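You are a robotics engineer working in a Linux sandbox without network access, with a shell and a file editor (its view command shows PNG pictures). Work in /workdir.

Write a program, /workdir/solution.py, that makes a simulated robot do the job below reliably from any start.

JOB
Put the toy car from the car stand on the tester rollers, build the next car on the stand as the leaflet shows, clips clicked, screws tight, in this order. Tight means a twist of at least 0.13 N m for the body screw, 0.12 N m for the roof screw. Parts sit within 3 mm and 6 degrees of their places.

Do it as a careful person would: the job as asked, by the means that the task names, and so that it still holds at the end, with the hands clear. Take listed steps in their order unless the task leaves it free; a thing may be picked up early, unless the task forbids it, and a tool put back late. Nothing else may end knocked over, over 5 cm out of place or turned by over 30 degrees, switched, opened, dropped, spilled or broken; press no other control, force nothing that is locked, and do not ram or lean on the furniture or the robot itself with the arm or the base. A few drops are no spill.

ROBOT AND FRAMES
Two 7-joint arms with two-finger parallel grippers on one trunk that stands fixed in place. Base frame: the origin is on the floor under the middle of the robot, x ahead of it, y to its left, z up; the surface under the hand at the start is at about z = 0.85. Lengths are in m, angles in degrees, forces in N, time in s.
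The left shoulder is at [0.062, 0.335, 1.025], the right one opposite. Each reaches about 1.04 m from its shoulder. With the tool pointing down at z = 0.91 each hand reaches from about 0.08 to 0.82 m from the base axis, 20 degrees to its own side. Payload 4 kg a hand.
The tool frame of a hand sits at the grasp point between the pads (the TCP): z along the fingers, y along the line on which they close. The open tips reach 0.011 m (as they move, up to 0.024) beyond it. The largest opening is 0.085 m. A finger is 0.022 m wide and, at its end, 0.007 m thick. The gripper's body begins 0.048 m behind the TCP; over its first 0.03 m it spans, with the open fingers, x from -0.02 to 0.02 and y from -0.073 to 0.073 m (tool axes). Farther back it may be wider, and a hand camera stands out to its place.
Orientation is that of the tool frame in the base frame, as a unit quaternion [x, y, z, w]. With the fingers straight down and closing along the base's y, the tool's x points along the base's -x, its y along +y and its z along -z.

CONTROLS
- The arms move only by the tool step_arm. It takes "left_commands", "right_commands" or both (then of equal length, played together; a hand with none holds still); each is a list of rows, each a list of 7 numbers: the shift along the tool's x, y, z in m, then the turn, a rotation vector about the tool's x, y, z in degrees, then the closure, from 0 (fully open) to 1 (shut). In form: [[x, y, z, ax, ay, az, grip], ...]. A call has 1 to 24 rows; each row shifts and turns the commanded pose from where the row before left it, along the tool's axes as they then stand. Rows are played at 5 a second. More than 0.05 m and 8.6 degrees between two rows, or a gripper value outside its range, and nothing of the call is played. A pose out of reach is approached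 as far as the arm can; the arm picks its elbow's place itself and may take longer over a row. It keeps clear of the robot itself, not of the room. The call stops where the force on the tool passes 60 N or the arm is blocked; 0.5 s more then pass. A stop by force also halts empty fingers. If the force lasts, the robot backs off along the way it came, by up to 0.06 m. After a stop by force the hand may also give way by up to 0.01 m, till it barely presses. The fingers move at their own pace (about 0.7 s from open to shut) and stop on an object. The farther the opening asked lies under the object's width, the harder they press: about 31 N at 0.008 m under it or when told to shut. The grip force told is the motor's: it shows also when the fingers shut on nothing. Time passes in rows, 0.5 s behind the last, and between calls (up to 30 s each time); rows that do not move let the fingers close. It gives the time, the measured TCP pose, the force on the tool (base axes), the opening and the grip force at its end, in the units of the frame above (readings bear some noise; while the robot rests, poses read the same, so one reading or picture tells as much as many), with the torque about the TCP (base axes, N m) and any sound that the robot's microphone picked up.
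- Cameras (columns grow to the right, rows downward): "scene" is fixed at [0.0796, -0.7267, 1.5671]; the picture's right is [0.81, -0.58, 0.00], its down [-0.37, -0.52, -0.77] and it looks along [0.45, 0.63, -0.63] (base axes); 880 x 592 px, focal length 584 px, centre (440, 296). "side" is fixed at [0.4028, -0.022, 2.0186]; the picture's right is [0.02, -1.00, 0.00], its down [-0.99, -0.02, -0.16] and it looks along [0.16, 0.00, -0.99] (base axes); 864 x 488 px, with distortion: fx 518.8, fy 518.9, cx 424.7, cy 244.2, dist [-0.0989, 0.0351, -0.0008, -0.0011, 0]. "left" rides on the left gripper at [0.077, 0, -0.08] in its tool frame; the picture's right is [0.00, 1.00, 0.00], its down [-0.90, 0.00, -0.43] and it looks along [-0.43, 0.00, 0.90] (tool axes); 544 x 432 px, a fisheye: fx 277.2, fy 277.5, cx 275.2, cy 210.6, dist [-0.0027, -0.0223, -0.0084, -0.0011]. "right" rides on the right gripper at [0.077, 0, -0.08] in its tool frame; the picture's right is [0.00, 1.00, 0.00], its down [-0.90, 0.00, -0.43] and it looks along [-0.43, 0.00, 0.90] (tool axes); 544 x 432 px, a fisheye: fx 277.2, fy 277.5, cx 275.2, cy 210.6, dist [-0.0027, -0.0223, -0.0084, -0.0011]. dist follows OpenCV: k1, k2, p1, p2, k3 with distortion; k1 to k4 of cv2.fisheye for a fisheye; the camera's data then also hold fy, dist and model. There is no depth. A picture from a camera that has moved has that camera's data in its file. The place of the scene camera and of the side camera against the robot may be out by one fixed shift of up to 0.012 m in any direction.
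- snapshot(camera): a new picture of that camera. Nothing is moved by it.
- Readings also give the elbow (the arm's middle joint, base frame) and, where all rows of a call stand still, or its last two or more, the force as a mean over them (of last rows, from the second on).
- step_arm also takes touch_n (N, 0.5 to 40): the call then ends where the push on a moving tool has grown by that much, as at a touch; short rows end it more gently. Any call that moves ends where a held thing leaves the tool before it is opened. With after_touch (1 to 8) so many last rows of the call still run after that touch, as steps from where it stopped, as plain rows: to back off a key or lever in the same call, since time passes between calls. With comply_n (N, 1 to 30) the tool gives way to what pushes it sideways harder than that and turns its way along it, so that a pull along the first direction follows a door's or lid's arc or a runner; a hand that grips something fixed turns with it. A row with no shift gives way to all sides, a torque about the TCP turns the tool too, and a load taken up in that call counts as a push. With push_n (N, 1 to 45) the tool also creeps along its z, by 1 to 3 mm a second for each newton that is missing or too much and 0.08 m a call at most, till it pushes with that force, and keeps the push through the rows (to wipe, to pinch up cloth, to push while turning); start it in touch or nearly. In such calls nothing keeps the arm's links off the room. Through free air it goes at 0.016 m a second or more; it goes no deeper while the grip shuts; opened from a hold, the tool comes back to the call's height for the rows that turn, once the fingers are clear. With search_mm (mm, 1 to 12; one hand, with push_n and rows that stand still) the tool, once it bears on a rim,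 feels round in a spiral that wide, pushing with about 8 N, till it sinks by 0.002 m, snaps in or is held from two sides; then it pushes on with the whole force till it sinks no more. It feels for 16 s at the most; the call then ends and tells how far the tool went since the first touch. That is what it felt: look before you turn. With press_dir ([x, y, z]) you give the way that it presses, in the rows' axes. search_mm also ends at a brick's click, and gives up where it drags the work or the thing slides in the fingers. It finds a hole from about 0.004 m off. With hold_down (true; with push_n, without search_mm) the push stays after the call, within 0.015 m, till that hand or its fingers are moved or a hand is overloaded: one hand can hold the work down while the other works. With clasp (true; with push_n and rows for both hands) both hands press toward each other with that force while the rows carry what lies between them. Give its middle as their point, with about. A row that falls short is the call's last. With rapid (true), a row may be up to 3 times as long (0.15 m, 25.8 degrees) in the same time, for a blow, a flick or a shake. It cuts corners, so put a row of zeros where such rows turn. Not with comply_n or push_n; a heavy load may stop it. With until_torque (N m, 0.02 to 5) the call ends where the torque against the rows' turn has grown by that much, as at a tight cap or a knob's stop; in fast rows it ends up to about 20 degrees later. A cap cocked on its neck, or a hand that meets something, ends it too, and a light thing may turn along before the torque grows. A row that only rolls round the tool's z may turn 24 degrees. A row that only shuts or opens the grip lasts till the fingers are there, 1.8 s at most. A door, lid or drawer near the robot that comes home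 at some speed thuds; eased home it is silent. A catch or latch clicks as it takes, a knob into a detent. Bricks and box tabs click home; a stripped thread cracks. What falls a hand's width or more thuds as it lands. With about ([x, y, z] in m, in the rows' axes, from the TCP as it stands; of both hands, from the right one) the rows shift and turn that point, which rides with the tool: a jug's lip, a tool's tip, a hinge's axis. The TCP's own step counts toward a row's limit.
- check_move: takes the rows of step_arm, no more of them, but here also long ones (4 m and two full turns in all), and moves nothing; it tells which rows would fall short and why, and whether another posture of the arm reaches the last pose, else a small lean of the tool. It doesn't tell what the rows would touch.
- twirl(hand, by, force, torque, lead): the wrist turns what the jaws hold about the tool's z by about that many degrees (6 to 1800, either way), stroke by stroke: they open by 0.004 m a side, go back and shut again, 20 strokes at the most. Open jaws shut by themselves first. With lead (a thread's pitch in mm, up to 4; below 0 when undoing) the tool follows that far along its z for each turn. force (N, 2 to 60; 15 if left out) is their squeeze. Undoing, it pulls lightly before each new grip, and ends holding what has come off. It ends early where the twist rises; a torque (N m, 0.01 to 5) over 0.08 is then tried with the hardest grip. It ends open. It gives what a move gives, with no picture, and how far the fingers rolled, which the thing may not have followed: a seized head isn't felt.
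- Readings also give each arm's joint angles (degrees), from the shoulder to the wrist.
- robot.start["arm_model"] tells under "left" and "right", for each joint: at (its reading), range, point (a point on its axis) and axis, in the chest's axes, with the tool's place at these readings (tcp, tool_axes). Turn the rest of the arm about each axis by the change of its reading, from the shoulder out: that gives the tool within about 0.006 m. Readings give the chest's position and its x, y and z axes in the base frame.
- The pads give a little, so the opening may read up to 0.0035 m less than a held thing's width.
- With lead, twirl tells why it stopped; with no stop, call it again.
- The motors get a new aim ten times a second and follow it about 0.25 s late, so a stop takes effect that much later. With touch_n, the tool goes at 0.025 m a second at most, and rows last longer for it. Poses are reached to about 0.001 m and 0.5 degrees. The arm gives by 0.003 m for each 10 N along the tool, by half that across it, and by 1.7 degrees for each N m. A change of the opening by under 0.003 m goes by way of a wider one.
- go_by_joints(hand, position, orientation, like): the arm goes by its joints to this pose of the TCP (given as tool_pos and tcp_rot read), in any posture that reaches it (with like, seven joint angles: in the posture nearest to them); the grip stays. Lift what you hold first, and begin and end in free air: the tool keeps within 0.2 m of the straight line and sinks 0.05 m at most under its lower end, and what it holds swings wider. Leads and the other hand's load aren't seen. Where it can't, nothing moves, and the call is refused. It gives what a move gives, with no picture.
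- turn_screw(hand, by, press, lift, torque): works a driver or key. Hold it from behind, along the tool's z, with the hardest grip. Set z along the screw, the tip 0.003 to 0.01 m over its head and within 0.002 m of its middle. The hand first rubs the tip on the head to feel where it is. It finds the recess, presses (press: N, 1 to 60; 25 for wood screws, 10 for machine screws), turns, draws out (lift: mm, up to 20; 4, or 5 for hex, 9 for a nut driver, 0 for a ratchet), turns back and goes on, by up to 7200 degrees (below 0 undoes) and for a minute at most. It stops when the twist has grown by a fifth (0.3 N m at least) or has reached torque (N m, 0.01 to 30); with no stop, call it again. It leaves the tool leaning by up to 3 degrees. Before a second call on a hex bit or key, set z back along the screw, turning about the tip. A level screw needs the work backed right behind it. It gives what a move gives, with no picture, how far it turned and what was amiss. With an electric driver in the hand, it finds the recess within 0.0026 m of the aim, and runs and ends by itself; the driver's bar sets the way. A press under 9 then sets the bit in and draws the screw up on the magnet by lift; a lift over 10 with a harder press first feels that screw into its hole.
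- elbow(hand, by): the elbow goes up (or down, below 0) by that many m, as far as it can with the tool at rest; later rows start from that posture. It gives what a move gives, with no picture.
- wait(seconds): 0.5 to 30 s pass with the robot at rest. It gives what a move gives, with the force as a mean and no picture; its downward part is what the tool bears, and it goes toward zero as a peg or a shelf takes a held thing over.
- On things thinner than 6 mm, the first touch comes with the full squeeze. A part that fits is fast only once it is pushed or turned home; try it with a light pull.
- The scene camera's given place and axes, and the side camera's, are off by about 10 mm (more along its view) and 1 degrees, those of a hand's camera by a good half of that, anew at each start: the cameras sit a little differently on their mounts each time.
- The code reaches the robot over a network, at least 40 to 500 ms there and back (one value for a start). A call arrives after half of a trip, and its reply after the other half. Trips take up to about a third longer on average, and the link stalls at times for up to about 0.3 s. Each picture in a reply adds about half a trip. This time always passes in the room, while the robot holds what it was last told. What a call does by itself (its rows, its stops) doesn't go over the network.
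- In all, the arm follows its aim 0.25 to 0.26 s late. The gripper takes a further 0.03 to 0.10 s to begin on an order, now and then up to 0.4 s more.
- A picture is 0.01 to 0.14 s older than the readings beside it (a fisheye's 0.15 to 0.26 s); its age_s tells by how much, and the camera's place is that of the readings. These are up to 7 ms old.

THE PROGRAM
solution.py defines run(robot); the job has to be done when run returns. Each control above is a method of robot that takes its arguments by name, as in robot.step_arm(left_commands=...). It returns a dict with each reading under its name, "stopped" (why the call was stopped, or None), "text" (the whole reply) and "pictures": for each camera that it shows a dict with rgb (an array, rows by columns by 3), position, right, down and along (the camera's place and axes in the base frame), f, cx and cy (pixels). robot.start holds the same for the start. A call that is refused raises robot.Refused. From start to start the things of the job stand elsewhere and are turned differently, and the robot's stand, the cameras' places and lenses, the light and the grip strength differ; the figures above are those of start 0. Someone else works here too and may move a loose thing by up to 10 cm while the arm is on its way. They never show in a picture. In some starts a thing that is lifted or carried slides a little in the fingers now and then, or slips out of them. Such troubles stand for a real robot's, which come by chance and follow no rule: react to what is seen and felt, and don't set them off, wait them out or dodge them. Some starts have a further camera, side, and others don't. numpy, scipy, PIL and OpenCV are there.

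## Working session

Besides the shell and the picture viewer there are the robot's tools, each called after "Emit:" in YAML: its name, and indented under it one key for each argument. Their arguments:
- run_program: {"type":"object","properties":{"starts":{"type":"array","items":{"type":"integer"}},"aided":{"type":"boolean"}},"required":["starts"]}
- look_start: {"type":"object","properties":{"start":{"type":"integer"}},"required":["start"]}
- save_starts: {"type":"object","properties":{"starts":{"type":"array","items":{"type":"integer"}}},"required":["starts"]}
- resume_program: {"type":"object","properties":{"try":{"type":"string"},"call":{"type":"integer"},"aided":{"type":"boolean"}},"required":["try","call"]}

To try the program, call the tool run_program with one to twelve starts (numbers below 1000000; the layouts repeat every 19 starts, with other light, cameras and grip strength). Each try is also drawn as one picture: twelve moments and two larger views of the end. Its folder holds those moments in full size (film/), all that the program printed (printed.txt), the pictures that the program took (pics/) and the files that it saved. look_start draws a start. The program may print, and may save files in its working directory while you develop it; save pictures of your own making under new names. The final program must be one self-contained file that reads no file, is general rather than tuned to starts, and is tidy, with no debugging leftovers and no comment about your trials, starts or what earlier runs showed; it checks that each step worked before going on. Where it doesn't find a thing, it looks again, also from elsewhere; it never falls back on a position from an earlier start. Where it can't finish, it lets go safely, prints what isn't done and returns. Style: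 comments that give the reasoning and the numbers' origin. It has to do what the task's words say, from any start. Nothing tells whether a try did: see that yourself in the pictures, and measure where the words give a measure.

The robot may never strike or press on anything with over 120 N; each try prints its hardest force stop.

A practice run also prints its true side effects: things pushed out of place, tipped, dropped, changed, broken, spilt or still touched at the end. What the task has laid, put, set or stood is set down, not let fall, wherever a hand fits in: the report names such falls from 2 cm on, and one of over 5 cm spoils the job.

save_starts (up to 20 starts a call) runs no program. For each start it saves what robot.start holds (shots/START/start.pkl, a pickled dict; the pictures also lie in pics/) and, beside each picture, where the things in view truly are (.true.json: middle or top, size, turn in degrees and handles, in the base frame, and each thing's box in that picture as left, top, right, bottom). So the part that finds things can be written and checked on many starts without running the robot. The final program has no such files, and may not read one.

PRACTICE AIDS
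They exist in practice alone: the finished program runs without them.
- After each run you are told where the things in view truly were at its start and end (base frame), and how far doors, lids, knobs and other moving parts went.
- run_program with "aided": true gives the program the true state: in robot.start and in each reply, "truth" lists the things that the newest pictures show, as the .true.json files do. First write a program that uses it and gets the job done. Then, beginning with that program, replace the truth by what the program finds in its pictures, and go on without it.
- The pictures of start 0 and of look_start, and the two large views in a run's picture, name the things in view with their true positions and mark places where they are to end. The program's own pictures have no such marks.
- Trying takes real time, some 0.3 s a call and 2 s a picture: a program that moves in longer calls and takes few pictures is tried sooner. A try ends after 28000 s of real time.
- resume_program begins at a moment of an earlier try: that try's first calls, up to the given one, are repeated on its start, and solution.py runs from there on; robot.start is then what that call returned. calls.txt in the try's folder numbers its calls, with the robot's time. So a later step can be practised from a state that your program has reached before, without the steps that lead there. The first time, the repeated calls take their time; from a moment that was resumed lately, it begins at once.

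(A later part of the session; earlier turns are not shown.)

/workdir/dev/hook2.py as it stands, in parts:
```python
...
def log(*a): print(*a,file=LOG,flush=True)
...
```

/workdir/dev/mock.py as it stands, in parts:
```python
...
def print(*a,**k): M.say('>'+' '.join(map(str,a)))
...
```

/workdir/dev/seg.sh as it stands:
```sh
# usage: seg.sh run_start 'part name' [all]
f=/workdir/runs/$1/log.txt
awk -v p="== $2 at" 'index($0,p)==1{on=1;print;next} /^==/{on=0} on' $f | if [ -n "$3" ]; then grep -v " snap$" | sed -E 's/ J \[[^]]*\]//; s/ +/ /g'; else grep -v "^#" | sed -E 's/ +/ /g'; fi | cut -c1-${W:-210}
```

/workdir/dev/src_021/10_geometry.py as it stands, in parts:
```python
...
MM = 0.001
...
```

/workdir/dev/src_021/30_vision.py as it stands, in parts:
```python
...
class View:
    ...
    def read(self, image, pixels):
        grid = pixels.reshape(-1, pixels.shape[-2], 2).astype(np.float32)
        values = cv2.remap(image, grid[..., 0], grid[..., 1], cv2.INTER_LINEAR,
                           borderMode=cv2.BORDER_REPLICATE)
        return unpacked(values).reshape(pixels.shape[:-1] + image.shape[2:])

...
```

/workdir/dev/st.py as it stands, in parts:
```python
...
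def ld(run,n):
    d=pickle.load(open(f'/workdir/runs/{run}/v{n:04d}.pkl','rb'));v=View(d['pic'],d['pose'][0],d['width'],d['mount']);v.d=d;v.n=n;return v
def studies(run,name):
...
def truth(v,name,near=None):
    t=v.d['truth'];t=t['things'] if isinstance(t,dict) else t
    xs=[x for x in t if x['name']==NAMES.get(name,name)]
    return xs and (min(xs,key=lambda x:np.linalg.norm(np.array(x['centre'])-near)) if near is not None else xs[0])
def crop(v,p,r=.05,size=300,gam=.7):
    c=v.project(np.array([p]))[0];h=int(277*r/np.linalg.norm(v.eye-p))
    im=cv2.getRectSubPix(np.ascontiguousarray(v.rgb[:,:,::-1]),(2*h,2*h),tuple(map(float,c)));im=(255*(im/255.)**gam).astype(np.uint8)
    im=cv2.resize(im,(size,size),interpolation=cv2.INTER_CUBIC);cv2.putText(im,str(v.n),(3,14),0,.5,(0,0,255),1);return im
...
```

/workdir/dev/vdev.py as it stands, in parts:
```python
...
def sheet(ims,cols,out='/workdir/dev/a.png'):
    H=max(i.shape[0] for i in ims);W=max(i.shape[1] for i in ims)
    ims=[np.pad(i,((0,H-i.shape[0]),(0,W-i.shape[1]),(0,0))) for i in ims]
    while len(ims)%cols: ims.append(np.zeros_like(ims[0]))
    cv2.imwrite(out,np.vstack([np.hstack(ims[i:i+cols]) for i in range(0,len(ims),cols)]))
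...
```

View /workdir/dev/a.png

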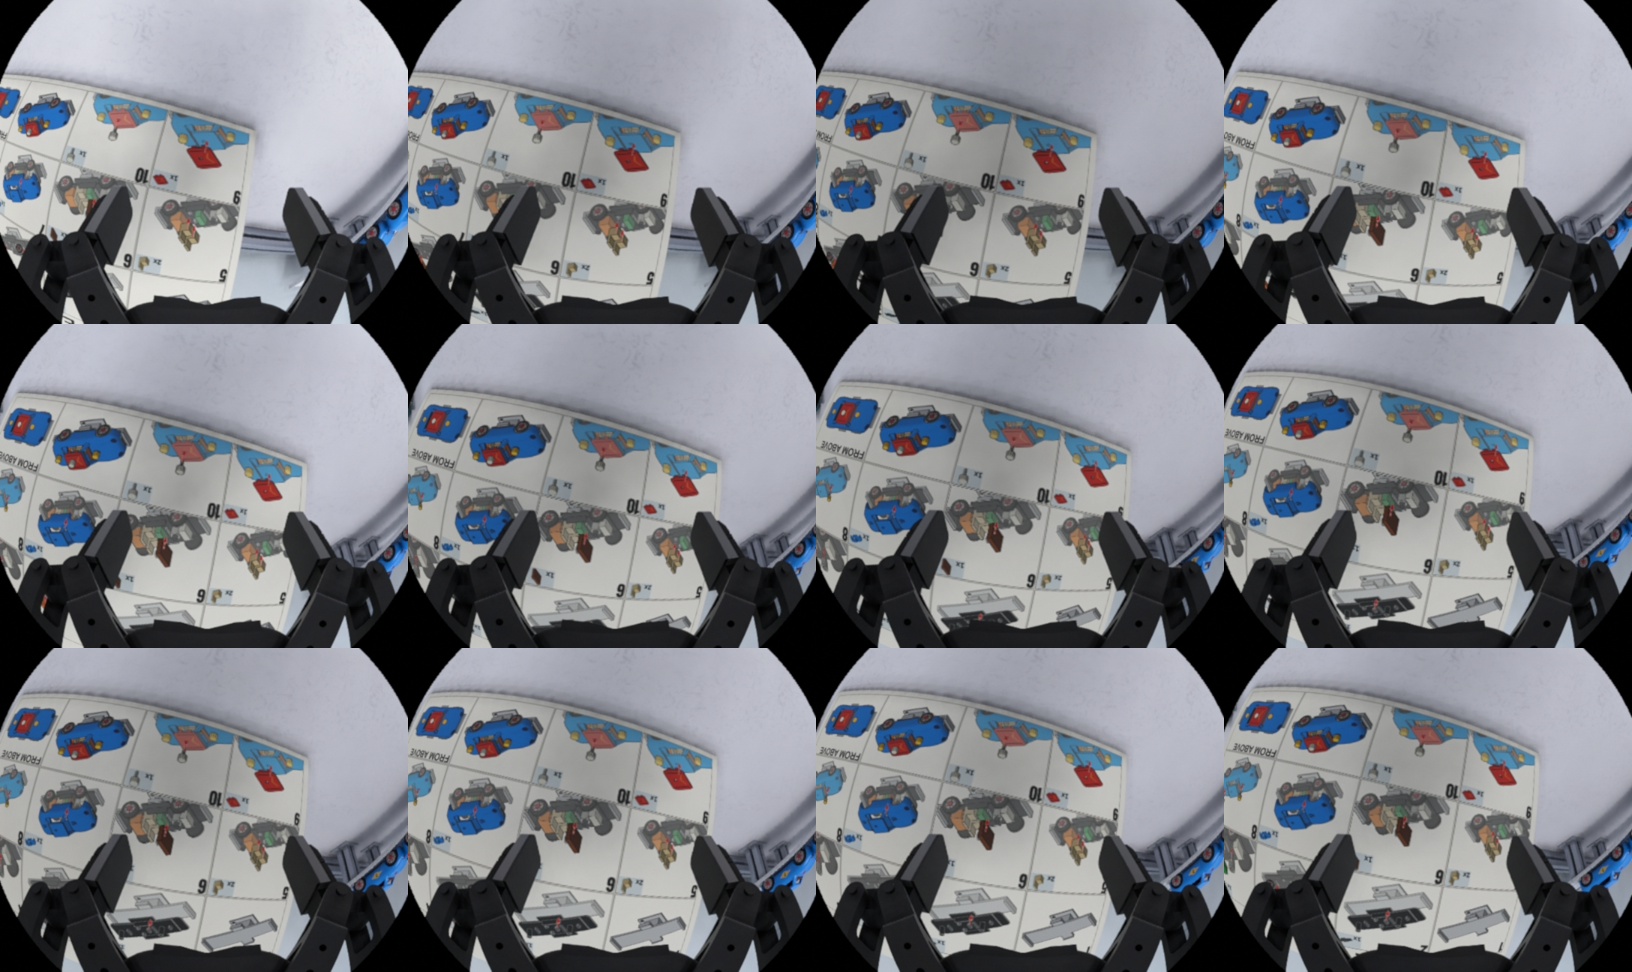

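```bash
cd /workdir; for s in 58 59 60 61 62 63 64 65; do for p in 'motor axle' 'front axle'; do if sh dev/seg.sh 021_start$s "$p" | grep -q -E "DROP|slipped"; then echo "--- $s $p"; W=150 sh dev/seg.sh 021_start$s "$p" | grep -E "DROP|STUDY|PLAN|TROUBLE|PRESS.*True" | sed -E 's/ from \[[^]]*\] y[-0-9.]+( t[0-9.]+)?//' | head -14; fi; done; done
```

```text
--- 59 motor axle
 STUDY motor axle 0.52 [ 438.7 -125.1 869.1] y-1.3 n2 <true-est [ 0.3 -3.9 5.9] y1 t0>
 PLAN left g1 c9.1 final
 DROP motor axle share 0.10 low 50 at [451.2 -94.3 913.1] y-3.3 t0.4
 TROUBLE it slipped out of the fingers
 STUDY motor axle 0.35 [453.4 -98.2 870. ] y-0.8 t9.8 n2 <true-est [ 1.5 -1.7 -4.8] y3 t109>
 PLAN left g4 c13.6 final
 TROUBLE the fingers did not close on it
 STUDY motor axle 0.41 [ 466.7 -110.4 870. ] y160.2 t109.9 n2 <true-est [ 0. -2.4 6. ] y-178 t148>
 TROUBLE no hand can get at it
 STUDY motor axle 0.40 [ 466.2 -111.2 867.6] y161.0 t98.5 n2 <true-est [-0.3 -2. 6.7] y-179 t148>
 TROUBLE no hand can get at it
 STUDY motor axle 0.38 [ 466. -111.3 867.7] y161.8 t97.4 n2 <true-est [-0.5 -2.3 6.9] y-180 t148>
 TROUBLE no hand can get at it
 STUDY motor axle 0.38 [ 465.9 -111.5 867.8] y161.6 t96.8 n2 <true-est [-0.4 -2.5 7.2] y-180 t148>
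--- 59 front axle
 STUDY front axle 0.31 [443.1 -67.2 868.9] y1.6 n2 <true-est [-0. 2.1 5.1] y11 t0>
 STUDY front axle 0.50 [443.2 -65.1 869. ] y12.5 n2 <true-est [-0.2 0.1 5. ] y0 t0>
 PLAN left g0 c3.3 final
 DROP front axle share 0.00 low 26 at [442.5 -64.8 889.4] y12.7
 TROUBLE it slipped out of the fingers
 STUDY front axle 0.50 [442.4 -65. 869. ] y11.3 n2 <true-est [ 0.6 -0.2 5. ] y2 t0>
 PLAN left g0 c3.3 final
 PRESS front axle True [ 0.3 -0.1 -0.1] heard: snap
--- 60 motor axle
 STUDY motor axle 0.51 [488.5 -75.2 869. ] y-1.1 n2 <true-est [ 0.5 -3.8 6. ] y1 t0>
 PLAN left g1 c9.1 final
 DROP motor axle share 0.22 low 42 at [530.3 23.9 904.7] y-9.6 t0.4
 TROUBLE it slipped out of the fingers
 STUDY motor axle 0.48 [537.4 23.4 864.2] y0.3 t11.1 n2 <true-est [-0.1 -3.6 5.9] y1 t11>
 PLAN left g1 c10.4 final
 PRESS motor axle True [-0.5 0.5 0.1] heard: snap
--- 61 front axle
 STUDY front axle 0.49 [438.8 -60.2 868.7] y-1.4 n2 <true-est [0.2 0.2 5.3] y1 t0>
 PLAN left g0 c3.7 final
 DROP front axle share 0.00 low 36 at [438.7 -61. 898.6] y-1.3
 TROUBLE it slipped out of the fingers
 STUDY front axle 0.52 [438.4 -60.7 868.7] y-4.0 n2 <true-est [-0.4 -0.4 5.3] y1 t0>
 PLAN left g0 c3.7 final
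 PRESS front axle True [2. 0.3 0.4] heard: snap
--- 62 motor axle
 STUDY motor axle 0.53 [ 438.7 -125.2 869. ] y-1.0 n2 <true-est [ 0.3 -3.8 6. ] y1 t0>
 PLAN left g3 c9.1 final
 DROP motor axle share 0.20 low 52 at [469.4 -53.9 915.2] y-6.7 t0.3
 TROUBLE it slipped out of the fingers
 STUDY motor axle 0.55 [477.3 -29.8 864.3] y4.0 t8.5 n2 <true-est [ 0.1 -3.9 5.8] y-0 t9>
 PLAN left g1 c11.3 final
 TROUBLE it slipped out of the fingers
 STUDY motor axle 0.54 [483.8 -24. 864.2] y5.2 t10.7 n2 <true-est [ 0.3 -4.3 6. ] y1 t11>
 PLAN left g1 c10.8 final
 PRESS motor axle True [-0.5 1.1 -0.4] heard: snap
--- 63 motor axle
 STUDY motor axle 0.51 [538.8 -75.1 868.8] y-1.2 n2 <true-est [ 0.2 -3.9 6.2] y1 t0>
 PLAN left g1 c9.1 final
 DROP motor axle share 0.12 low 48 at [550.1 -47.2 910.7] y-3.4 t0.3
 TROUBLE it slipped out of the fingers
 STUDY motor axle 0.36 [557.5 -43.3 866.8] y-5.4 t7.6 n2 <true-est [-1.9 -6.9 -1.5] y1 t109>
 PLAN left g7 c13.8 final
 TROUBLE a finger came down on something
 STUDY motor axle 0.51 [555.8 -35.8 872.5] y1.4 t109.0 n2 <true-est [ 0.1 -4. 6.8] y-6 t109>
 TROUBLE no hand can get at it
 STUDY motor axle 0.53 [555.5 -35.9 872.6] y1.7 t109.1 n2 <true-est [ 0.2 -4.1 6.7] y-7 t109>
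 TROUBLE no hand can get at it
 STUDY motor axle 0.52 [555.5 -35.6 872.6] y2.0 t109.2 n2 <true-est [ 0.2 -4. 7. ] y-7 t109>
 TROUBLE no hand can get at it
 STUDY motor axle 0.51 [555.4 -35.7 872.5] y1.6 t108.9 n2 <true-est [ 0.3 -4. 6.9] y-7 t109>
--- 63 front axle
 STUDY front axle 0.49 [538.9 -10.1 868.9] y-1.3 n2 <true-est [0.1 0.1 5.1] y1 t0>
 PLAN left g0 c9.6 final
 DROP front axle share 0.27 low 36 at [542.6 80.5 898.9] y41.9 t0.5
 TROUBLE it slipped out of the fingers
 STUDY front axle 0.49 [541.9 83.2 871.9] y44.5 n2 <true-est [-0.1 -0.2 5.1] y-0 t0>
 PLAN left g0 c1.8 final
 PRESS front axle True [0.3 0.5 0. ] heard: snap
--- 64 motor axle
 STUDY motor axle 0.54 [ 438.7 -225.2 869.2] y0.1 n2 <true-est [ 0.4 -3.8 5.8] y-0 t0>
 PLAN left g1 c9.1 final
 DROP motor axle share 0.00 low 25 at [ 439.6 -225.5 887.8] y-0.1
 TROUBLE it slipped out of the fingers
 STUDY motor axle 0.55 [ 439.5 -224.9 869.2] y-0.0 n2 <true-est [ 0.5 -4.1 5.8] y0 t0>
 PLAN left g3 c9.0 final
 PRESS motor axle True [-0.1 1.1 0.2] heard: snap
--- 65 motor axle
 STUDY motor axle 0.54 [538.8 -75.1 869.2] y-1.3 n2 <true-est [ 0.2 -3.9 5.8] y1 t0>
 PLAN left g1 c8.8 final
 DROP motor axle share 0.73 low 92 at [664.3 279.2 955.6] y-30.2
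 TROUBLE it slipped out of the fingers
 STUDY motor axle 0.00 [680.3 295.9 850. ] y-32.2 n0 <true-est [-82.7 76.3 11. ] y-123 t142>
 STUDY motor axle 0.37 [649.9 417.3 859.9] y24.2 t60.9 n2 <true-est [-0.6 -4.3 7. ] y-179 t142>
 PLAN left g10 c16.0 RELAY [540.2 149.5 870.1] y-0.2
 STUDY motor axle 0.41 [536.9 148.1 875.1] y-5.2 n2 <true-est [ 0.1 -4.1 3.9] y-179 t90>
 PLAN left g1 c6.7 final
 TROUBLE it did not go in
 STUDY motor axle 0.42 [537. 149.5 874.1] y-6.8 n2 <true-est [ 0.2 -5.5 4.9] y-179 t90>
 PLAN left g1 c6.7 final
 TROUBLE it did not go in
 STUDY motor axle 0.40 [538.3 152.1 874.5] y-7.8 n2 <true-est [ 0.9 -5. 4.5] y-179 t90>
```

```bash
cd /workdir; for a in "020_start50:old car" "021_start59:old car" "021_start61:chassis" "020_start56:body" "020_start50:right seat" "021_start62:motor axle" "020_start57:motor axle" "019_start42:motor axle"; do echo "--- $a"; W=260 sh dev/seg.sh "${a%%:*}" "${a##*:}" all | grep -B3 -A0 "slipped" | sed -E 's/F \[[^]]*\] Tz [-0-9.]+//' | cut -c1-250 | head -9; done
```

```text
--- 020_start50:old car
#60 163s r {'touch_n': 5} [646.9 156.1 951. ] y-125.2 [ 36.9 -25.8]  w 75.0 0.1 
#61 165s r [647.2 156.1 952.3] y-125.1 [ 37.1 -26. ]  w 56.4 36.1 
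#62 168s r [646.5 156. 992.9] y-125.1 [ 37.2 -26. ]  w 0.2 28.9 <true-est [ -2.8 -1.8 -42.6] y-1 t0> stopped in row 5 (right hand): the held thing left the tool; the commanded pose is now the measured one
 TROUBLE it slipped out of the fingers
--- 021_start59:old car
 DROP old car share 0.38 low 45 at [659.9 116.9 913.6] y-56.9 t5.0
#66 170s r [692.4 111.1 986.7] y-150.2 [ 19.8 -34.7]  w 64.2 0.1 <true-est [-17. -30.9 -69.9] y-1 t0> 
#67 171s r [692.4 111.1 986.4] y-150.2 [ 19.7 -34.6]  w 0.0 28.6 <true-est [-16.9 -30.7 -69.7] y-1 t0> 
 TROUBLE it slipped out of the fingers
--
#93 240s r [648.7 106. 923.3] y-150.6 [ 22.4 -39.4]  w 56.5 35.4 
 ROUTE old car lift 71 low [70, 68, 73, 74, 74, 74, 75, 73]
#94 243s r [649.6 105.6 981.1] y-150.7 [ 22.4 -39.6]  w 0.0 26.6 <true-est [ -1.9 3.3 -60.1] y-0 t0> stopped in row 9 (right hand): the held thing left the tool; the commanded pose is now the measured one
 TROUBLE it slipped out of the fingers
--- 021_start61:chassis
 DROP chassis share 0.00 low 23 at [349.3 34.4 873.9] y0.2 t0.8
#112 316s l [348.8 36.2 901.1] y90.0 [ 0. -0.8]  w 64.6 0.1 <true-est [ -0.1 1.2 -13.6] y0 t0> 
#113 318s l [349. 35.7 900.8] y90.0 [ 0. -0.6]  w 0.0 29.9 <true-est [ -0.3 1.7 -13.3] y0 t0> 
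 TROUBLE it slipped out of the fingers
--
#134 374s l {'touch_n': 5} [587.8 241.7 922. ] y54.6 [ 0.5 -0.1]  w 54.3 29.8 <true-est [-1.3 0.6 0. ] y0 t3> TOUCH
 PRESS chassis False [0.5 0.2 2.6] 
#135 375s l [601.4 232.2 941.3] y54.7 [-1.3 -3.1]  w 2.8 34.1 <true-est [-26. 0.6 -9.8] y0 t16> 
 TROUBLE it slipped out of the fingers
--- 020_start56:body
#371 890s r {'touch_n': 5} [ 441.4 -308.9 915.7] y-89.7 [45.2 0. ]  w 66.9 0.2 
#372 892s r [ 441.7 -308.9 915.8] y-89.8 [45.2 -0. ]  w 51.7 34.7 
#373 894s r [ 441.5 -308.9 956.3] y-89.8 [45.1 -0.1]  w 0.1 23.5 <true-est [ 2.2 14.5 -40.3] y-2 t0> stopped in row 5 (right hand): the held thing left the tool; the commanded pose is now the measured one
 TROUBLE it slipped out of the fingers
--- 020_start50:right seat
#235 577s l [ 327.5 -197.3 895. ] y-146.4 [-0.3 0. ]  w 4.8 33.7 
#236 579s l [ 327.7 -197.1 935.2] y-146.4 [-0.3 0. ]  w 4.8 33.4 <true-est [ 0. -0.5 2. ] y0 t1> 
#237 581s l [ 398.1 -115.3 1008.1] y-160.4 [-0.2 -0.3]  w 0.3 28.7 <true-est [336.8 170.7 -69.2] y-54 t0> heard: thud, thud stopped in row 8 (left hand): the held thing left the tool; the commanded pose is now the measured one
 TROUBLE it slipped out of the fingers
--- 021_start62:motor axle
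 DROP motor axle share 0.20 low 52 at [469.4 -53.9 915.2] y-6.7 t0.3
#203 498s l [461.1 -31.7 936.4] y171.4 [0.1 0.1]  w 30.2 0.1 <true-est [ 0.8 -0.9 -35.6] y13 t9> 
#204 499s l [460.2 -31.3 936.4] y171.4 [0.1 0.1]  w 0.0 29.2 <true-est [ 1.8 -1.2 -35.6] y13 t9> 
 TROUBLE it slipped out of the fingers
--
#222 537s l [495.8 -31.8 892.4] y-175.9 [7.8 3.6]  w 22.2 37.0 
 ROUTE motor axle lift 39 low [40, 30, 25, 32, 35, 55, 67, 72, 65, 66]
#223 540s l [496.5 -32.9 931.1] y-175.9 [7.7 3.6]  w 0.1 27.9 <true-est [ 9. -4.3 -33. ] y2 t11> stopped in row 6 (left hand): the held thing left the tool; the commanded pose is now the measured one
 TROUBLE it slipped out of the fingers
--- 020_start57:motor axle
#103 270s l {'touch_n': 5} [ 505. -175.6 899. ] y179.8 [ 0.5 -0.2]  w 31.3 0.0 
#104 272s l [ 505. -175.5 899.8] y179.9 [ 0.3 -0.3]  w 22.1 41.1 
#105 274s l [ 505.8 -175.5 939.6] y179.9 [ 0.3 -0.3]  w 0.0 30.0 <true-est [ 10.1 -6.9 -31.9] y0 t6> stopped in row 5 (left hand): the held thing left the tool; the commanded pose is now the measured one
 TROUBLE it slipped out of the fingers
--
#313 788s l [ 515.3 -177.1 900.9] y-178.9 [ 0. -0.9]  w 22.0 40.2 
#314 790s l [ 515.6 -177.2 940.5] y-178.9 [ 0. -0.9]  w 22.0 40.8 <true-est [-0.5 -4.4 5.5] y-0 t6> 
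#315 793s l [580.5 5.8 983.6] y166.2 [ 0.5 -0.8]  w 0.0 33.1 <true-est [ 35.1 -26.3 -95.8] y-37 t97> stopped in row 9 (left hand): the held thing left the tool; the commanded pose is now the measured one
 TROUBLE it slipped out of the fingers
--- 019_start42:motor axle
#176 506s l [ 438.7 -125.8 906.9] y89.1 [ 0. -0.]  w 36.2 35.4 
 FIT in_hand motor axle q0.52 moved [-0. -0.2 2.6] r[ 2.9 -0. 0. ] <true-est [ 0.3 -3.6 3.6] y1 t0>
#178 509s l [ 439. -125.7 946.7] y89.1 [ 0.3 -0. ]  w 0.0 28.3 stopped in row 5 (left hand): the held thing left the tool; the commanded pose is now the measured one
 TROUBLE it slipped out of the fingers
--
#202 570s l [ 440.2 -123.7 906.6] y89.2 [ 0.2 -0. ]  w 36.1 35.1 
 FIT in_hand motor axle q0.55 moved [-0. -0.2 2.2] r[ 3.1 -0. 0. ] <true-est [-0.2 -3.3 3.9] y1 t0>
#204 573s l [ 439.6 -124.4 946.7] y89.2 [ 0.2 -0. ]  w 0.1 20.7 stopped in row 5 (left hand): the held thing left the tool; the commanded pose is now the measured one
 TROUBLE it slipped out of the fingers
```

```bash
cd /workdir; diff -rq dev/src dev/src_021; cat dev/mock.py
```

```text
"""Kinematic mock: tests the job's logic, reach and clearance with faked vision. usage: mock.py start [trouble seed]"""
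exec(open('/workdir/dev/vdev.py').read())
import time,traceback
cv2.setNumThreads(1)
NAMES={'old car':'toy car','ballast ring':'ballast weight','horn':'horn unit','left seat':'bucket seat','right seat':'bucket seat','body':'body shell','roof':'roof panel','front body screw':'body screw','rear body screw':'body screw'}
def world(s):
    V=survey(s);tr=truths(V);c=tr['toy car'][0];c=frame([c[0,3],c[1,3],.8903],yaw=-35);tr['toy car']=[c]
    tr['tester']=[frame([c[0,3]+.198,c[1,3]-.307,.85],yaw=-90)];tr['driver']=[frame([c[0,3]+.049,c[1,3]-.457,.85])]
    if s==27:
        i=int(np.argmin([flat_distance(T[:3,3],(.54,.183)) for T in tr['body screw']]))
        tr['body screw'][i]=frame([.54,.183,.865],turn([105,0,0]))@frame([0,0,-.014])
    return V,tr
class Obj:
    def __init__(s,name,kind,pose): s.name,s.kind,s.shape,s.pose,s.fixed,s.turn=name,kind,kind.shape,pose,False,0
class Mock:
    class Refused(Exception): pass
    def __init__(m,s,seed):
        m.V,m.tr=world(s);m.rng=np.random.default_rng(seed or 0);m.trouble=bool(seed);m.clock=0;m.warn=[];m.calls=0
        m.T={'left':hand_pose([.3477,.1443,1.2018],0),'right':hand_pose([.3428,-.1552,1.2098],0)};m.w={'left':.085,'right':.085};m.held={'left':None,'right':None}
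        m.start=m.reply('');m.blank=np.zeros((432,544,3),np.uint8)
    def bind(m,job):
        m.job=job;m.objs=[];m.stand=frame([*m.tr['toy car'][0][:2,3],STAND_TOP],yaw=-35)
        for t in job.things: m.objs.append(Obj(t.name,t.kind,m.tr[NAMES.get(t.name,t.name)].pop(0)))
    def reply(m,text,stopped=None):
        o={'text':text,'stopped':stopped,'clock':m.clock}
        for s in m.T: o[s+'_tool_pos']=m.T[s][:3,3].tolist();o[s+'_tcp_rot']=Rotation.from_matrix(m.T[s][:3,:3]).as_quat().tolist();o[s+'_gripper_width']=m.w[s];w=apply(m.T[s],-WRIST*UP);g=1 if s=='left' else -1;o[s+'_joint angles']=[-g*np.degrees(np.arctan2(w[1]-.335*g,w[0]-.062))]*7
        return o
    def say(m,t):
        if t not in m.warn[-3:]: m.warn.append(t)
    def goal(m,part):
        b=m.stand if part.base.name=='stand' else [o for o in m.objs if o.name==part.base.name][0].pose
        return b@part.place
    def grip(m,s,ask):
        T=m.T[s]
        if m.held[s]:
            if ask>m.w[s]+.001:
                o=m.held[s][0];m.held[s]=None;m.w[s]=ask
                if not o.fixed and 'axle' not in o.name and abs(o.shape.lowest(o.pose)-.852)>.004: m.say(f'{o.name} released at {o.shape.lowest(o.pose):.3f}')
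            return
        if ask<m.w[s]:
            for o in m.objs:
                p=apply(inverse(T)@o.pose,o.shape.crust);p=p[(abs(p[:,0])<.0107)&(p[:,2]<finger_reach(m.w[s]*.8)-.0003)&(p[:,2]>-.02)&(abs(p[:,1])<m.w[s]/2+.001)]
                if o.name=='body' and any(x.name=='roof' and x.fixed for x in m.objs) or o.fixed and 'screw' in o.name and m.w[s]>.05: continue
                if len(p)>1 and np.ptp(p[:,1])>ask:
                    m.w[s]=np.ptp(p[:,1])
                    if not o.fixed: m.held[s]=(o,frame([0,-(p[:,1].max()+p[:,1].min())/2,0])@inverse(T)@o.pose)
                    return
        m.w[s]=ask
    def fall(m,o,xy):
        rest=o.kind.rests[-1 if 'axle' in o.name else m.rng.integers(len(o.kind.rests))]
        for k in range(100):
            P=shifted(frame(yaw=m.rng.uniform(0,360))@rest,[*(xy+m.rng.uniform(-1,1,2)*min(.07,.01*k)),.85])
            if P[0,3]>.27 and P[0,3]<.62 and P[1,3]>-.48 and all(x is o or o.shape.gap(P,apply(x.pose,x.shape.crust)*[1,1,0]+[0,0,.856])>.02 for x in m.objs): break
        o.fell=1;o.pose=P;m.say(f'[trouble {o.name} -> {P[:2,3]*1000} tilt {tilt_of(P):.0f}]')
    def step_arm(m,left_commands=None,right_commands=None,touch_n=None,until_torque=None):
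        s='left' if left_commands else 'right';rows=left_commands or right_commands;arm=getattr(m.job,s);m.calls+=1
        assert 1<=len(rows)<=24;m.clock+=.8;text=''
        for r in rows:
            sh,an=np.linalg.norm(r[:3]),np.linalg.norm(r[3:6])
            if sh>.05 or an>(24.001 if r[:5]==[0]*5 else 8.6) or not 0<=r[6]<=1: raise AssertionError(f'bad row {r}')
        for r in rows:
            m.clock+=.2;m.grip(s,.085*(1-r[6]));N=m.T[s]@frame(r[:3],turn(r[3:6]))
            line=N[:3,3]-WRIST*N[:3,2]-arm.shoulder;L=np.linalg.norm(line)
            if L>.735 or L<.24: m.say(f'out of reach {s} {N[:3,3]} {L:.3f}');return m.reply('hand out of reach')
            f=turn(unit(np.cross(UP,line))*np.degrees(np.arccos((L*L+FOREARM**2-UPPER_ARM**2)/(2*L*FOREARM))))@unit(line)
            if f@N[:3,2]<np.cos(np.radians(118)): m.say(f'bend {s} {N[:3,3]}')
            h=m.held[s]
            if until_torque and r[5]>0:
                o=min(m.objs,key=lambda o:flat_distance(o.pose[:3,3],N[:3,3])+('screw' not in o.name));o.turn+=r[5]
                if o.turn>1500: m.T[s]=N;return m.reply('','torque')
            if h and touch_n:
                o=h[0];P=N@h[1];part=arm.load;G=m.goal(part);d=flat_distance(P[:3,3],G[:3,3])
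                z=P[2,3]-(G[2,3] if d<.001 else G[2,3]+part.entry) if d<.02 else o.shape.lowest(P)-.852
                for R in part.rests:
                    R=m.job.tray@R
                    if flat_distance(P[:3,3],R[:3,3])<.003 and abs(tilt_of(R)-tilt_of(P))<5: z=P[2,3]-R[2,3]
                if z<0:
                    m.T[s]=raised(N,-z);o.pose=m.T[s]@h[1]
                    if d<.001: o.fixed=True;o.pose=min(o.kind.twins(G),key=lambda t:np.linalg.norm(t-o.pose));text='heard: snap'*part.clips
                    return m.reply(text,'touch')
            m.T[s]=N
            if h:
                h[0].pose=N@h[1] if not h[0].fixed else h[0].pose
                if m.trouble and not touch_n and len(h[0].kind.rests)>1 and np.linalg.norm(r[:3])>.015 and m.rng.random()<(.06 if 'axle' in h[0].name and not hasattr(h[0],'fell') else .01):
                    m.held[s]=None;m.w[s]=0;m.fall(h[0],N[:2,3]);return m.reply('','a held thing left')
            for o in m.objs:
                if h and o is h[0]: continue
                if np.linalg.norm(o.pose[:3,3]-N[:3,3])>.45: continue
                if m.trouble and not o.fixed and 'axle' not in o.name and len(o.kind.rests)>1 and np.linalg.norm(o.pose[:3,3]-N[:3,3])<.1 and N[2,3]>.93 and m.rng.random()<.004: m.fall(o,o.pose[:2,3]+m.rng.uniform(-.06,.06,2))
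                pts=apply(o.pose,o.shape.crust);g=hand_solid(int(round(m.w[s]*1000))).gap(N,pts)
                if g<-.0012 and not(o.fixed and 'screw' in o.name and not touch_n and np.linalg.norm(r[:3])<.002) or o.name=='driver' and g<.012: m.say(f'{s} hand hits {o.name} {g*1000:.0f} (doing {getattr(m,"doing","")})')
                if h and not touch_n and not h[0].fixed and h[0].name!='body' and h[0].shape.gap(h[0].pose,pts)<-.001: m.say(f'{h[0].name} hits {o.name}')
        return m.reply(text)
    def twirl(m,hand,by,force,torque,lead):
        m.clock+=6;m.T[hand]=m.T[hand]@frame(yaw=by/2);m.w[hand]=.0225;return m.reply('','the twist at the wrist rose to the torque asked for')
    def snapshot(m,camera):
        m.clock+=.5;C=m.T[camera]@CAMERA
        return {'text':'','stopped':None,'pictures':{camera:dict(rgb=m.blank,right=C[:3,0],down=C[:3,1],along=C[:3,2],f=277,cx=275,cy=210,dist=[0]*4)}}
def noisy(P): return shifted(P,M.rng.normal(0,.0002,3))
def mid(o,P): return apply(P,o.shape.middle)
def near(shape,pose,lim):
    o=min((o for o in M.objs if o.shape is shape),key=lambda o:np.linalg.norm(mid(o,o.pose)-mid(o,pose)))
    P=o.pose
    if o.kind.symmetry==ROUND: P=P@frame(yaw=yaw_of(inverse(P)@pose))
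    else: P=min(o.kind.twins(P),key=lambda t:np.linalg.norm(t-pose))
    return (noisy(P),.6) if np.linalg.norm(mid(o,P)-mid(o,pose))<lim else (pose,.1)
def fit(shape,pose,views,slack,*a,**k): return near(CHASSIS if isinstance(shape,Group) else shape,pose,.006)
def slide(shape,pose,*a): return pose
def sag(*a): return 0
def find_tray(v,a): return frame([M.stand[0,3]-.191,M.stand[1,3]-.357,BENCH])
def refine(kind,pose,views,others=()): return near(kind.shape,pose,.01)[::-1] if len(best_views(views,apply(pose,kind.shape.middle),5,others))>1 else (0,pose)
def colour_match(*a): return .9
def calibrate(v): return np.eye(4),200
def find(kind,views,area,others=()):
    return [(.6,noisy(o.pose)) for o in M.objs if o.shape is kind.shape and o.kind.colour==kind.colour and area[0]<o.pose[0,3]<area[1] and area[2]<o.pose[1,3]<area[3] and len(best_views(views,mid(o,o.pose),5))>1 and not any(sh is o.shape and np.linalg.norm(P[:3,3]-o.pose[:3,3])<.008 for sh,P in others)]
_fs=Bench.free_spots
def fs(self,part): self.overview=M.V;return _fs(self,part)
Bench.free_spots=fs
_plan=Job.plan
def plan(self,part):
    t=time.time();M.doing=part.name;mv=_plan(self,part);g=[*part.grasps,*part.spares].index(mv.grasp)
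    if not mv.final or mv.cost>14 or g>3 or time.time()-t>5: M.say(f"{part.name}:{mv.arm.side[0]} g{g} c{mv.cost:.0f}"+('' if mv.final else f' relay->{np.round(mv.end[:2,3]*1000)} t{tilt_of(mv.end):.0f}')+f' {time.time()-t:.0f}s')
    return mv
Job.plan=plan
print_=print
def print(*a,**k): M.say('>'+' '.join(map(str,a)))
for arg in sys.argv[1:]:
    s,seed=(list(map(int,arg.split(':')))+[0])[:2];t=time.time()
    M=Mock(s,seed);J=Job(M);M.bind(J)
    try: J.run()
    except Exception: traceback.print_exc()
    print_(f'== {arg} clock {M.clock:.0f} calls {M.calls} cpu {time.time()-t:.0f}:',' | '.join(M.warn),flush=True)
```

```bash
cd /workdir; python3 - <<'E'
import re,glob,collections,numpy as np
D=collections.defaultdict(list)
for f in glob.glob('runs/02[01]*/log.txt'):
    seen=set()
    for l in open(f):
        m=re.match(r'  STUDY (.*?) (\d\.\d\d) ',l)
        if m and m[1] not in seen: seen.add(m[1]);D[m[1]].append(float(m[2]))
for k,v in D.items(): print(k,sorted(v))
E
for s in 59 62 63 58 60 61 64 65; do if sh dev/seg.sh 021_start$s 'ballast ring' | grep -q DROP; then echo "--- $s"; W=170 sh dev/seg.sh 021_start$s 'ballast ring' | grep -E "DROP|STUDY|PLAN|TROUBLE|PRESS.*True" | sed -E 's/ from \[[^]]*\] y[-0-9.]+( t[0-9.]+)?//; s/ballast ring //' | head -16; fi; done
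```

```text
old car [0.38, 0.4, 0.41, 0.42, 0.43, 0.44, 0.44, 0.45, 0.47, 0.49, 0.51, 0.52, 0.55, 0.56, 0.56, 0.59]
chassis [0.43, 0.44, 0.45, 0.45, 0.46, 0.46, 0.46, 0.47, 0.47, 0.47, 0.48, 0.48, 0.49, 0.49, 0.49, 0.49]
motor axle [0.51, 0.51, 0.51, 0.52, 0.52, 0.52, 0.52, 0.53, 0.54, 0.54, 0.54, 0.54, 0.55, 0.56, 0.56, 0.57]
front axle [0.31, 0.48, 0.48, 0.48, 0.48, 0.48, 0.49, 0.49, 0.49, 0.5, 0.5, 0.51, 0.52, 0.54, 0.55]
horn [0.57, 0.58, 0.6, 0.63, 0.64, 0.64, 0.65, 0.68, 0.69, 0.71, 0.73, 0.74, 0.75, 0.75, 0.75]
ballast ring [0.6, 0.6, 0.66, 0.68, 0.71, 0.71, 0.72, 0.72, 0.74, 0.75, 0.76, 0.76, 0.78, 0.79, 0.79]
left seat [0.38, 0.42, 0.43, 0.46, 0.46, 0.47, 0.53, 0.57, 0.62, 0.62, 0.63, 0.63, 0.63, 0.65, 0.67]
right seat [0.44, 0.44, 0.45, 0.47, 0.47, 0.47, 0.48, 0.57, 0.58, 0.59, 0.61, 0.63, 0.64, 0.66, 0.7]
dashboard [0.29, 0.4, 0.45, 0.47, 0.5, 0.53, 0.55, 0.57, 0.57, 0.57, 0.58, 0.62, 0.63, 0.64]
body [0.52, 0.52, 0.56, 0.56, 0.6, 0.6, 0.6, 0.6, 0.61, 0.62, 0.62, 0.63, 0.65]
front body screw [0.64, 0.65, 0.65, 0.69, 0.69, 0.7, 0.71, 0.72, 0.73, 0.73, 0.73, 0.75, 0.77]
roof [0.7, 0.74, 0.75, 0.75, 0.75, 0.76, 0.76, 0.77, 0.77, 0.78, 0.79]
roof screw [0.56, 0.57, 0.57, 0.6, 0.64, 0.65]
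rear body screw [0.57, 0.69, 0.72, 0.72, 0.73, 0.74, 0.75]
--- 59
 STUDY 0.76 [454.6 231.4 850.1] y-1.5 n2 <true-est [ 0.4 -0.4 -0.1] y148 t0>
 PLAN left g0 c7.0 final
 DROP share 0.81 low 80 at [566. 220.4 930. ] y-29.6
 TROUBLE it slipped out of the fingers
 STUDY 0.00 [569.8 218.7 850. ] y-33.1 n0 <true-est [-14.5 0.5 43. ] y-80 t90>
 STUDY 0.33 [437.2 122.7 859.4] y94.0 t88.2 n2 <true-est [101.9 33.7 117.1] y153 t90>
 STUDY 0.00 [438.5 277.7 849.2] y0.5 n2 <true-est [119.1 -51.6 43.8] y-113 t90>
 STUDY 0.15 [629.7 220.7 878.4] y-1.2 n2 <true-est [-71.8 4.8 14.6] y-112 t90>
 STUDY 0.28 [657.6 294.5 890.3] y-116.3 t90.7 n2 <true-est [104.8 11.2 51. ] y3 t90>
 STUDY 0.00 [ 660.6 -197.7 857.8] y171.7 t107.4 n0 <true-est [149.8 166.9 369.4] y75 t90>
 STUDY 0.32 [545.5 252.9 902. ] y-43.5 t87.4 n2 <true-est [26.8 -1.4 2.1] y-70 t90>
 TROUBLE it was not found
 STUDY 0.00 [ 660.6 -197.7 857.8] y171.7 t107.4 n0 <true-est [149.8 166.9 369.4] y75 t90>
 TROUBLE no more surveys
 STUDY 0.00 [ 660.6 -197.7 857.8] y171.7 t107.4 n0 <true-est [149.8 166.9 369.4] y75 t90>
 TROUBLE no more surveys
--- 62
 STUDY 0.71 [479. 1.8 853.7] y1.3 n2 <true-est [0. 0.2 0.3] y-175 t0>
 PLAN left g1 c19.1 final
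 DROP share 0.13 low 28 at [490.4 26.3 877.7] y58.0
 TROUBLE it slipped out of the fingers
 STUDY 0.36 [487. 32.2 853.9] y-0.7 n2 <true-est [ 4.1 -5.1 8.1] y-156 t0>
 PLAN left g0 c12.6 final
 TROUBLE a finger came down on something
 STUDY 0.51 [470.9 27.2 862.7] y87.8 t89.9 n2 <true-est [-0. 0.3 0.1] y-178 t90>
 PLAN left g24 c18.8 RELAY [406.3 189.3 859.5] y0.0 t90.0
 TROUBLE a pose is out of reach
 TROUBLE a pose is out of reach
 TROUBLE a pose is out of reach
 TROUBLE a pose is out of reach
 STUDY 0.62 [407.1 190.2 858.6] y0.9 t89.5 n2 <true-est [-0.2 0.3 0.2] y179 t90>
 PLAN right g15 c16.3 RELAY [406.3 191.3 850. ] y45.0
--- 63
 STUDY 0.71 [377.8 42.8 850. ] y3.2 n2 <true-est [ 0.2 0.2 -0. ] y152 t0>
 PLAN left g0 c11.2 final
 DROP share 0.51 low 34 at [543.2 168.8 884.3] y21.3
 TROUBLE it slipped out of the fingers
 STUDY 0.35 [569.1 178.3 861.2] y-92.9 t96.0 n2 <true-est [ 4.7 10.5 18. ] y178 t64>
 PLAN left g16 c21.4 RELAY [566.3 239.3 859.5] y0.0 t90.0
 TROUBLE the fingers did not close on it
 STUDY 0.30 [540.6 176.9 847.9] y-1.5 n2 <true-est [-1.5 -3. 13.1] y135 t63>
 STUDY 0.00 [693.7 274.3 888.2] y-2.2 n2 <true-est [-150.8 -106.1 -27.2] y135 t63>
 STUDY 0.31 [714.8 65.5 846.4] y0.6 t52.7 n2 <true-est [-174.7 85.2 -81.5] y132 t63>
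 STUDY 0.37 [539.6 174.5 866.4] y-92.7 t104.0 n2 <true-est [ 0.5 2.7 -8.1] y-134 t63>
 PLAN left g16 c22.3 RELAY [536.3 239.3 859.5] y-15.0 t90.0
 TROUBLE the move was stopped: stopped in row 1 (left hand): the held thing left the tool; the commanded pose is now the measured one
 STUDY 0.29 [547. 169.8 861.1] y159.7 t110.3 n2 <true-est [ 5.9 8.3 -8.5] y-21 t67>
 STUDY 0.25 [535.9 49.3 863.1] y55.6 t91.8 n2 <true-est [106.6 4.3 -73.1] y83 t67>
 STUDY 0.38 [666. 332.7 891.7] y57.1 t85.3 n2 <true-est [-200.5 -21.9 -28.5] y82 t67>
--- 58
 STUDY 0.66 [318.6 183.5 850.3] y5.0 n2 <true-est [ 0.5 0.5 -0.3] y-156 t0>
 PLAN left g0 c7.1 final
 DROP share 0.00 low 19 at [318.5 183.6 868.7] y65.0 t0.4
 TROUBLE it slipped out of the fingers
 STUDY 0.79 [318.5 183.7 850.2] y-3.1 n2 <true-est [-0.5 0.3 -0.2] y-142 t0>
 PLAN left g0 c7.1 final
 PRESS True [ 0.3 0.4 -0. ] 
--- 60
 STUDY 0.72 [ 325.8 -255.2 850.2] y3.6 n2 <true-est [ 0.2 0.2 -0.2] y-87 t0>
 PLAN left g0 c7.8 final
 DROP share 0.44 low 29 at [363.6 41.9 878.7] y32.1 t0.3
 TROUBLE it slipped out of the fingers
 STUDY 0.71 [363.6 42. 854.2] y7.9 n2 <true-est [ 0.4 -0.1 -0.2] y-124 t0>
 PLAN left g1 c18.2 final
 PRESS True [0.4 1.3 0.3] 
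```

```bash
cd /workdir; cat > dev/t22.py <<'E'
exec(open('/workdir/dev/st.py').read())
ims=[]
def show(run,name,k,r=.03,p=None):
    ns,l=studies(run,name)[k];print(run,ns,l[:140])
    for n in ns:
        v=ld(run,n);x=truth(v,name)
        ims.append(crop(v,np.array(p)*MM if p else np.array(x['centre']),r,260))
show('021_start62','ballast ring',1)
show('021_start62','ballast ring',2)
show('021_start62','ballast ring',3)
show('021_start63','ballast ring',1)
show('021_start63','ballast ring',2)
show('021_start63','ballast ring',5)
show('021_start59','ballast ring',-1,.04)
show('021_start59','ballast ring',1,p=(437,122.7,859))
show('021_start63','ballast ring',8,p=(535.9,49.3,863))
sheet(ims,6)
E
python3 dev/t22.py; W=250 sh dev/seg.sh 021_start62 'ballast ring' all | grep -B4 -A1 "out of reach" | head -24
```

```text
021_start62 [652, 655] STUDY ballast ring 0.36 [487.   32.2 853.9] y-0.7 from [-13.9   5.4   3.9] y-66.3 n2 <true-est [ 4.1 -5.1  8.1] y-156 t0>
021_start62 [671, 674] STUDY ballast ring 0.51 [470.9  27.2 862.7] y87.8 t89.9 from [-16.1  -5.2   8.8] y88.5 t89.9 n2 <true-est [-0.   0.3  0.1] y-178 t90>
021_start62 [710, 713] STUDY ballast ring 0.62 [407.1 190.2 858.6] y0.9 t89.5 from [-0.1 -0.5  0.5] y0.4 t1.0 n2 <true-est [-0.2  0.3  0.2] y179 t90>
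021_start63 [383, 386] STUDY ballast ring 0.35 [569.1 178.3 861.2] y-92.9 t96.0 from [ 9.  -5.2 11.2] y-106.3 t96.0 n2 <true-est [ 4.7 10.5 18. ] y178 t64>
021_start63 [402, 405] STUDY ballast ring 0.30 [540.6 176.9 847.9] y-1.5 from [  2.9 -10.3  29.6] y91.4 t96.0 n2 <true-est [-1.5 -3.  13.1] y135 t63>
021_start63 [423, 426] STUDY ballast ring 0.37 [539.6 174.5 866.4] y-92.7 t104.0 from [20.9  6.3  3.1] y-69.4 t158.4 n2 <true-est [ 0.5  2.7 -8.1] y-134 t63>
021_start59 [441, 444] STUDY ballast ring 0.32 [545.5 252.9 902. ] y-43.5 t87.4 from [-16.3 -14.1  25. ] y9.9 t64.3 n2 <true-est [26.8 -1.4  2.1] y-70 t90>
021_start59 [371, 374] STUDY ballast ring 0.33 [437.2 122.7 859.4] y94.0 t88.2 from [-1.6 -3.3 -9.3] y11.1 t92.9 n2 <true-est [101.9  33.7 117.1] y153 t90>
021_start63 [456, 459] STUDY ballast ring 0.38 [666.  332.7 891.7] y57.1 t85.3 from [ 9.4  1.4 12. ] y-17.0 t84.1 n2 <true-est [-200.5  -21.9  -28.5] y82 t67>
#687 1550s l [596.1 250.6 998.9] y25.7 [-0.4 0.7] F [0.1, -1.1, -0.6] Tz 0.01 w 60.2 0.1 
#689 1556s l [596.4 248.8 999.7] y-156.0 [ 0.3 -0.4] F [0.6, -0.2, -0.7] Tz -0.02 w 60.2 0.0 
#690 1557s l [595.7 248.7 999.6] y-154.7 [ 0.4 -0.3] F [-0.5, -0.5, 0.3] Tz 0.0 w 60.2 0.0 
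 TRACK n2 moved [-0. 0.] -0.2 <true-est [0.1 0.4 0.7] y0 t0>
#692 1560s l [482.9 215.8 957.4] y-134.6 [-7.5 4.1] F [0.9, -0.7, 0.9] Tz -0.03 w 60.2 0.0 left hand out of reach, approached as far as the arm can: row 5 (row 5: joint 6, 7 at its end (1 is at the shoulder); short by 0.036 m and 7.0 degrees)
 TROUBLE a pose is out of reach
#693 1561s l [483.9 217.7 963.3] y-134.6 [-7.5 4.2] F [-0.3, 0.1, 0.8] Tz 0.02 w 60.2 0.0 left hand out of reach, approached as far as the arm can: row 2 (row 2: joint 6, 7 at its end (1 is at the shoulder); short by 0.015 m and 0.0 degrees)
 TROUBLE a pose is out of reach
#694 1563s l [ 593.6 250.1 1000.6] y-154.5 [ 0. -0.7] F [0.0, 0.4, 0.2] Tz 0.01 w 60.2 0.0 
--
#697 1570s l [ 594.6 248.3 1000.4] y25.5 [-0.2 -0.1] F [-0.1, -0.1, -0.3] Tz 0.01 w 60.2 0.0 
 TRACK n2 moved [-0.1 -0. ] -0.0 <true-est [0.2 0.4 0.7] y0 t0>
#699 1574s l [403.2 176.5 930.1] y59.3 [12.6 -7.8] F [0.0, -0.6, 0.6] Tz 0.0 w 60.2 0.2 
#701 1580s l [407.5 186.1 944.6] y-130.2 [-9.3 -1.7] F [-0.3, 0.0, -0.5] Tz 0.03 w 60.2 0.1 
#702 1581s l [407. 186.5 943.9] y-125.4 [-10. -1.4] F [1.1, -0.1, -0.2] Tz 0.02 w 60.2 0.2 left hand out of reach, approached as far as the arm can: row 1 (row 1: joint 6, 7 at its end (1 is at the shoulder); short by 0.001 m and 3.0 degrees)
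 TROUBLE a pose is out of reach
#703 1582s l [405.6 190. 961.9] y-125.9 [-10.1 -1.3] F [-0.2, -1.1, 0.4] Tz 0.03 w 60.2 0.0 left hand out of reach, approached as far as the arm can: row 3 (row 3: joint 6, 7 at its end (1 is at the shoulder); short by 0.014 m and 0.0 degrees)
 TROUBLE a pose is out of reach
#704 1585s l [594.6 247.4 997.9] y-154.5 [-0.1 -0.5] F [-0.3, 0.8, -0.1] Tz -0.03 w 60.2 0.1 
```

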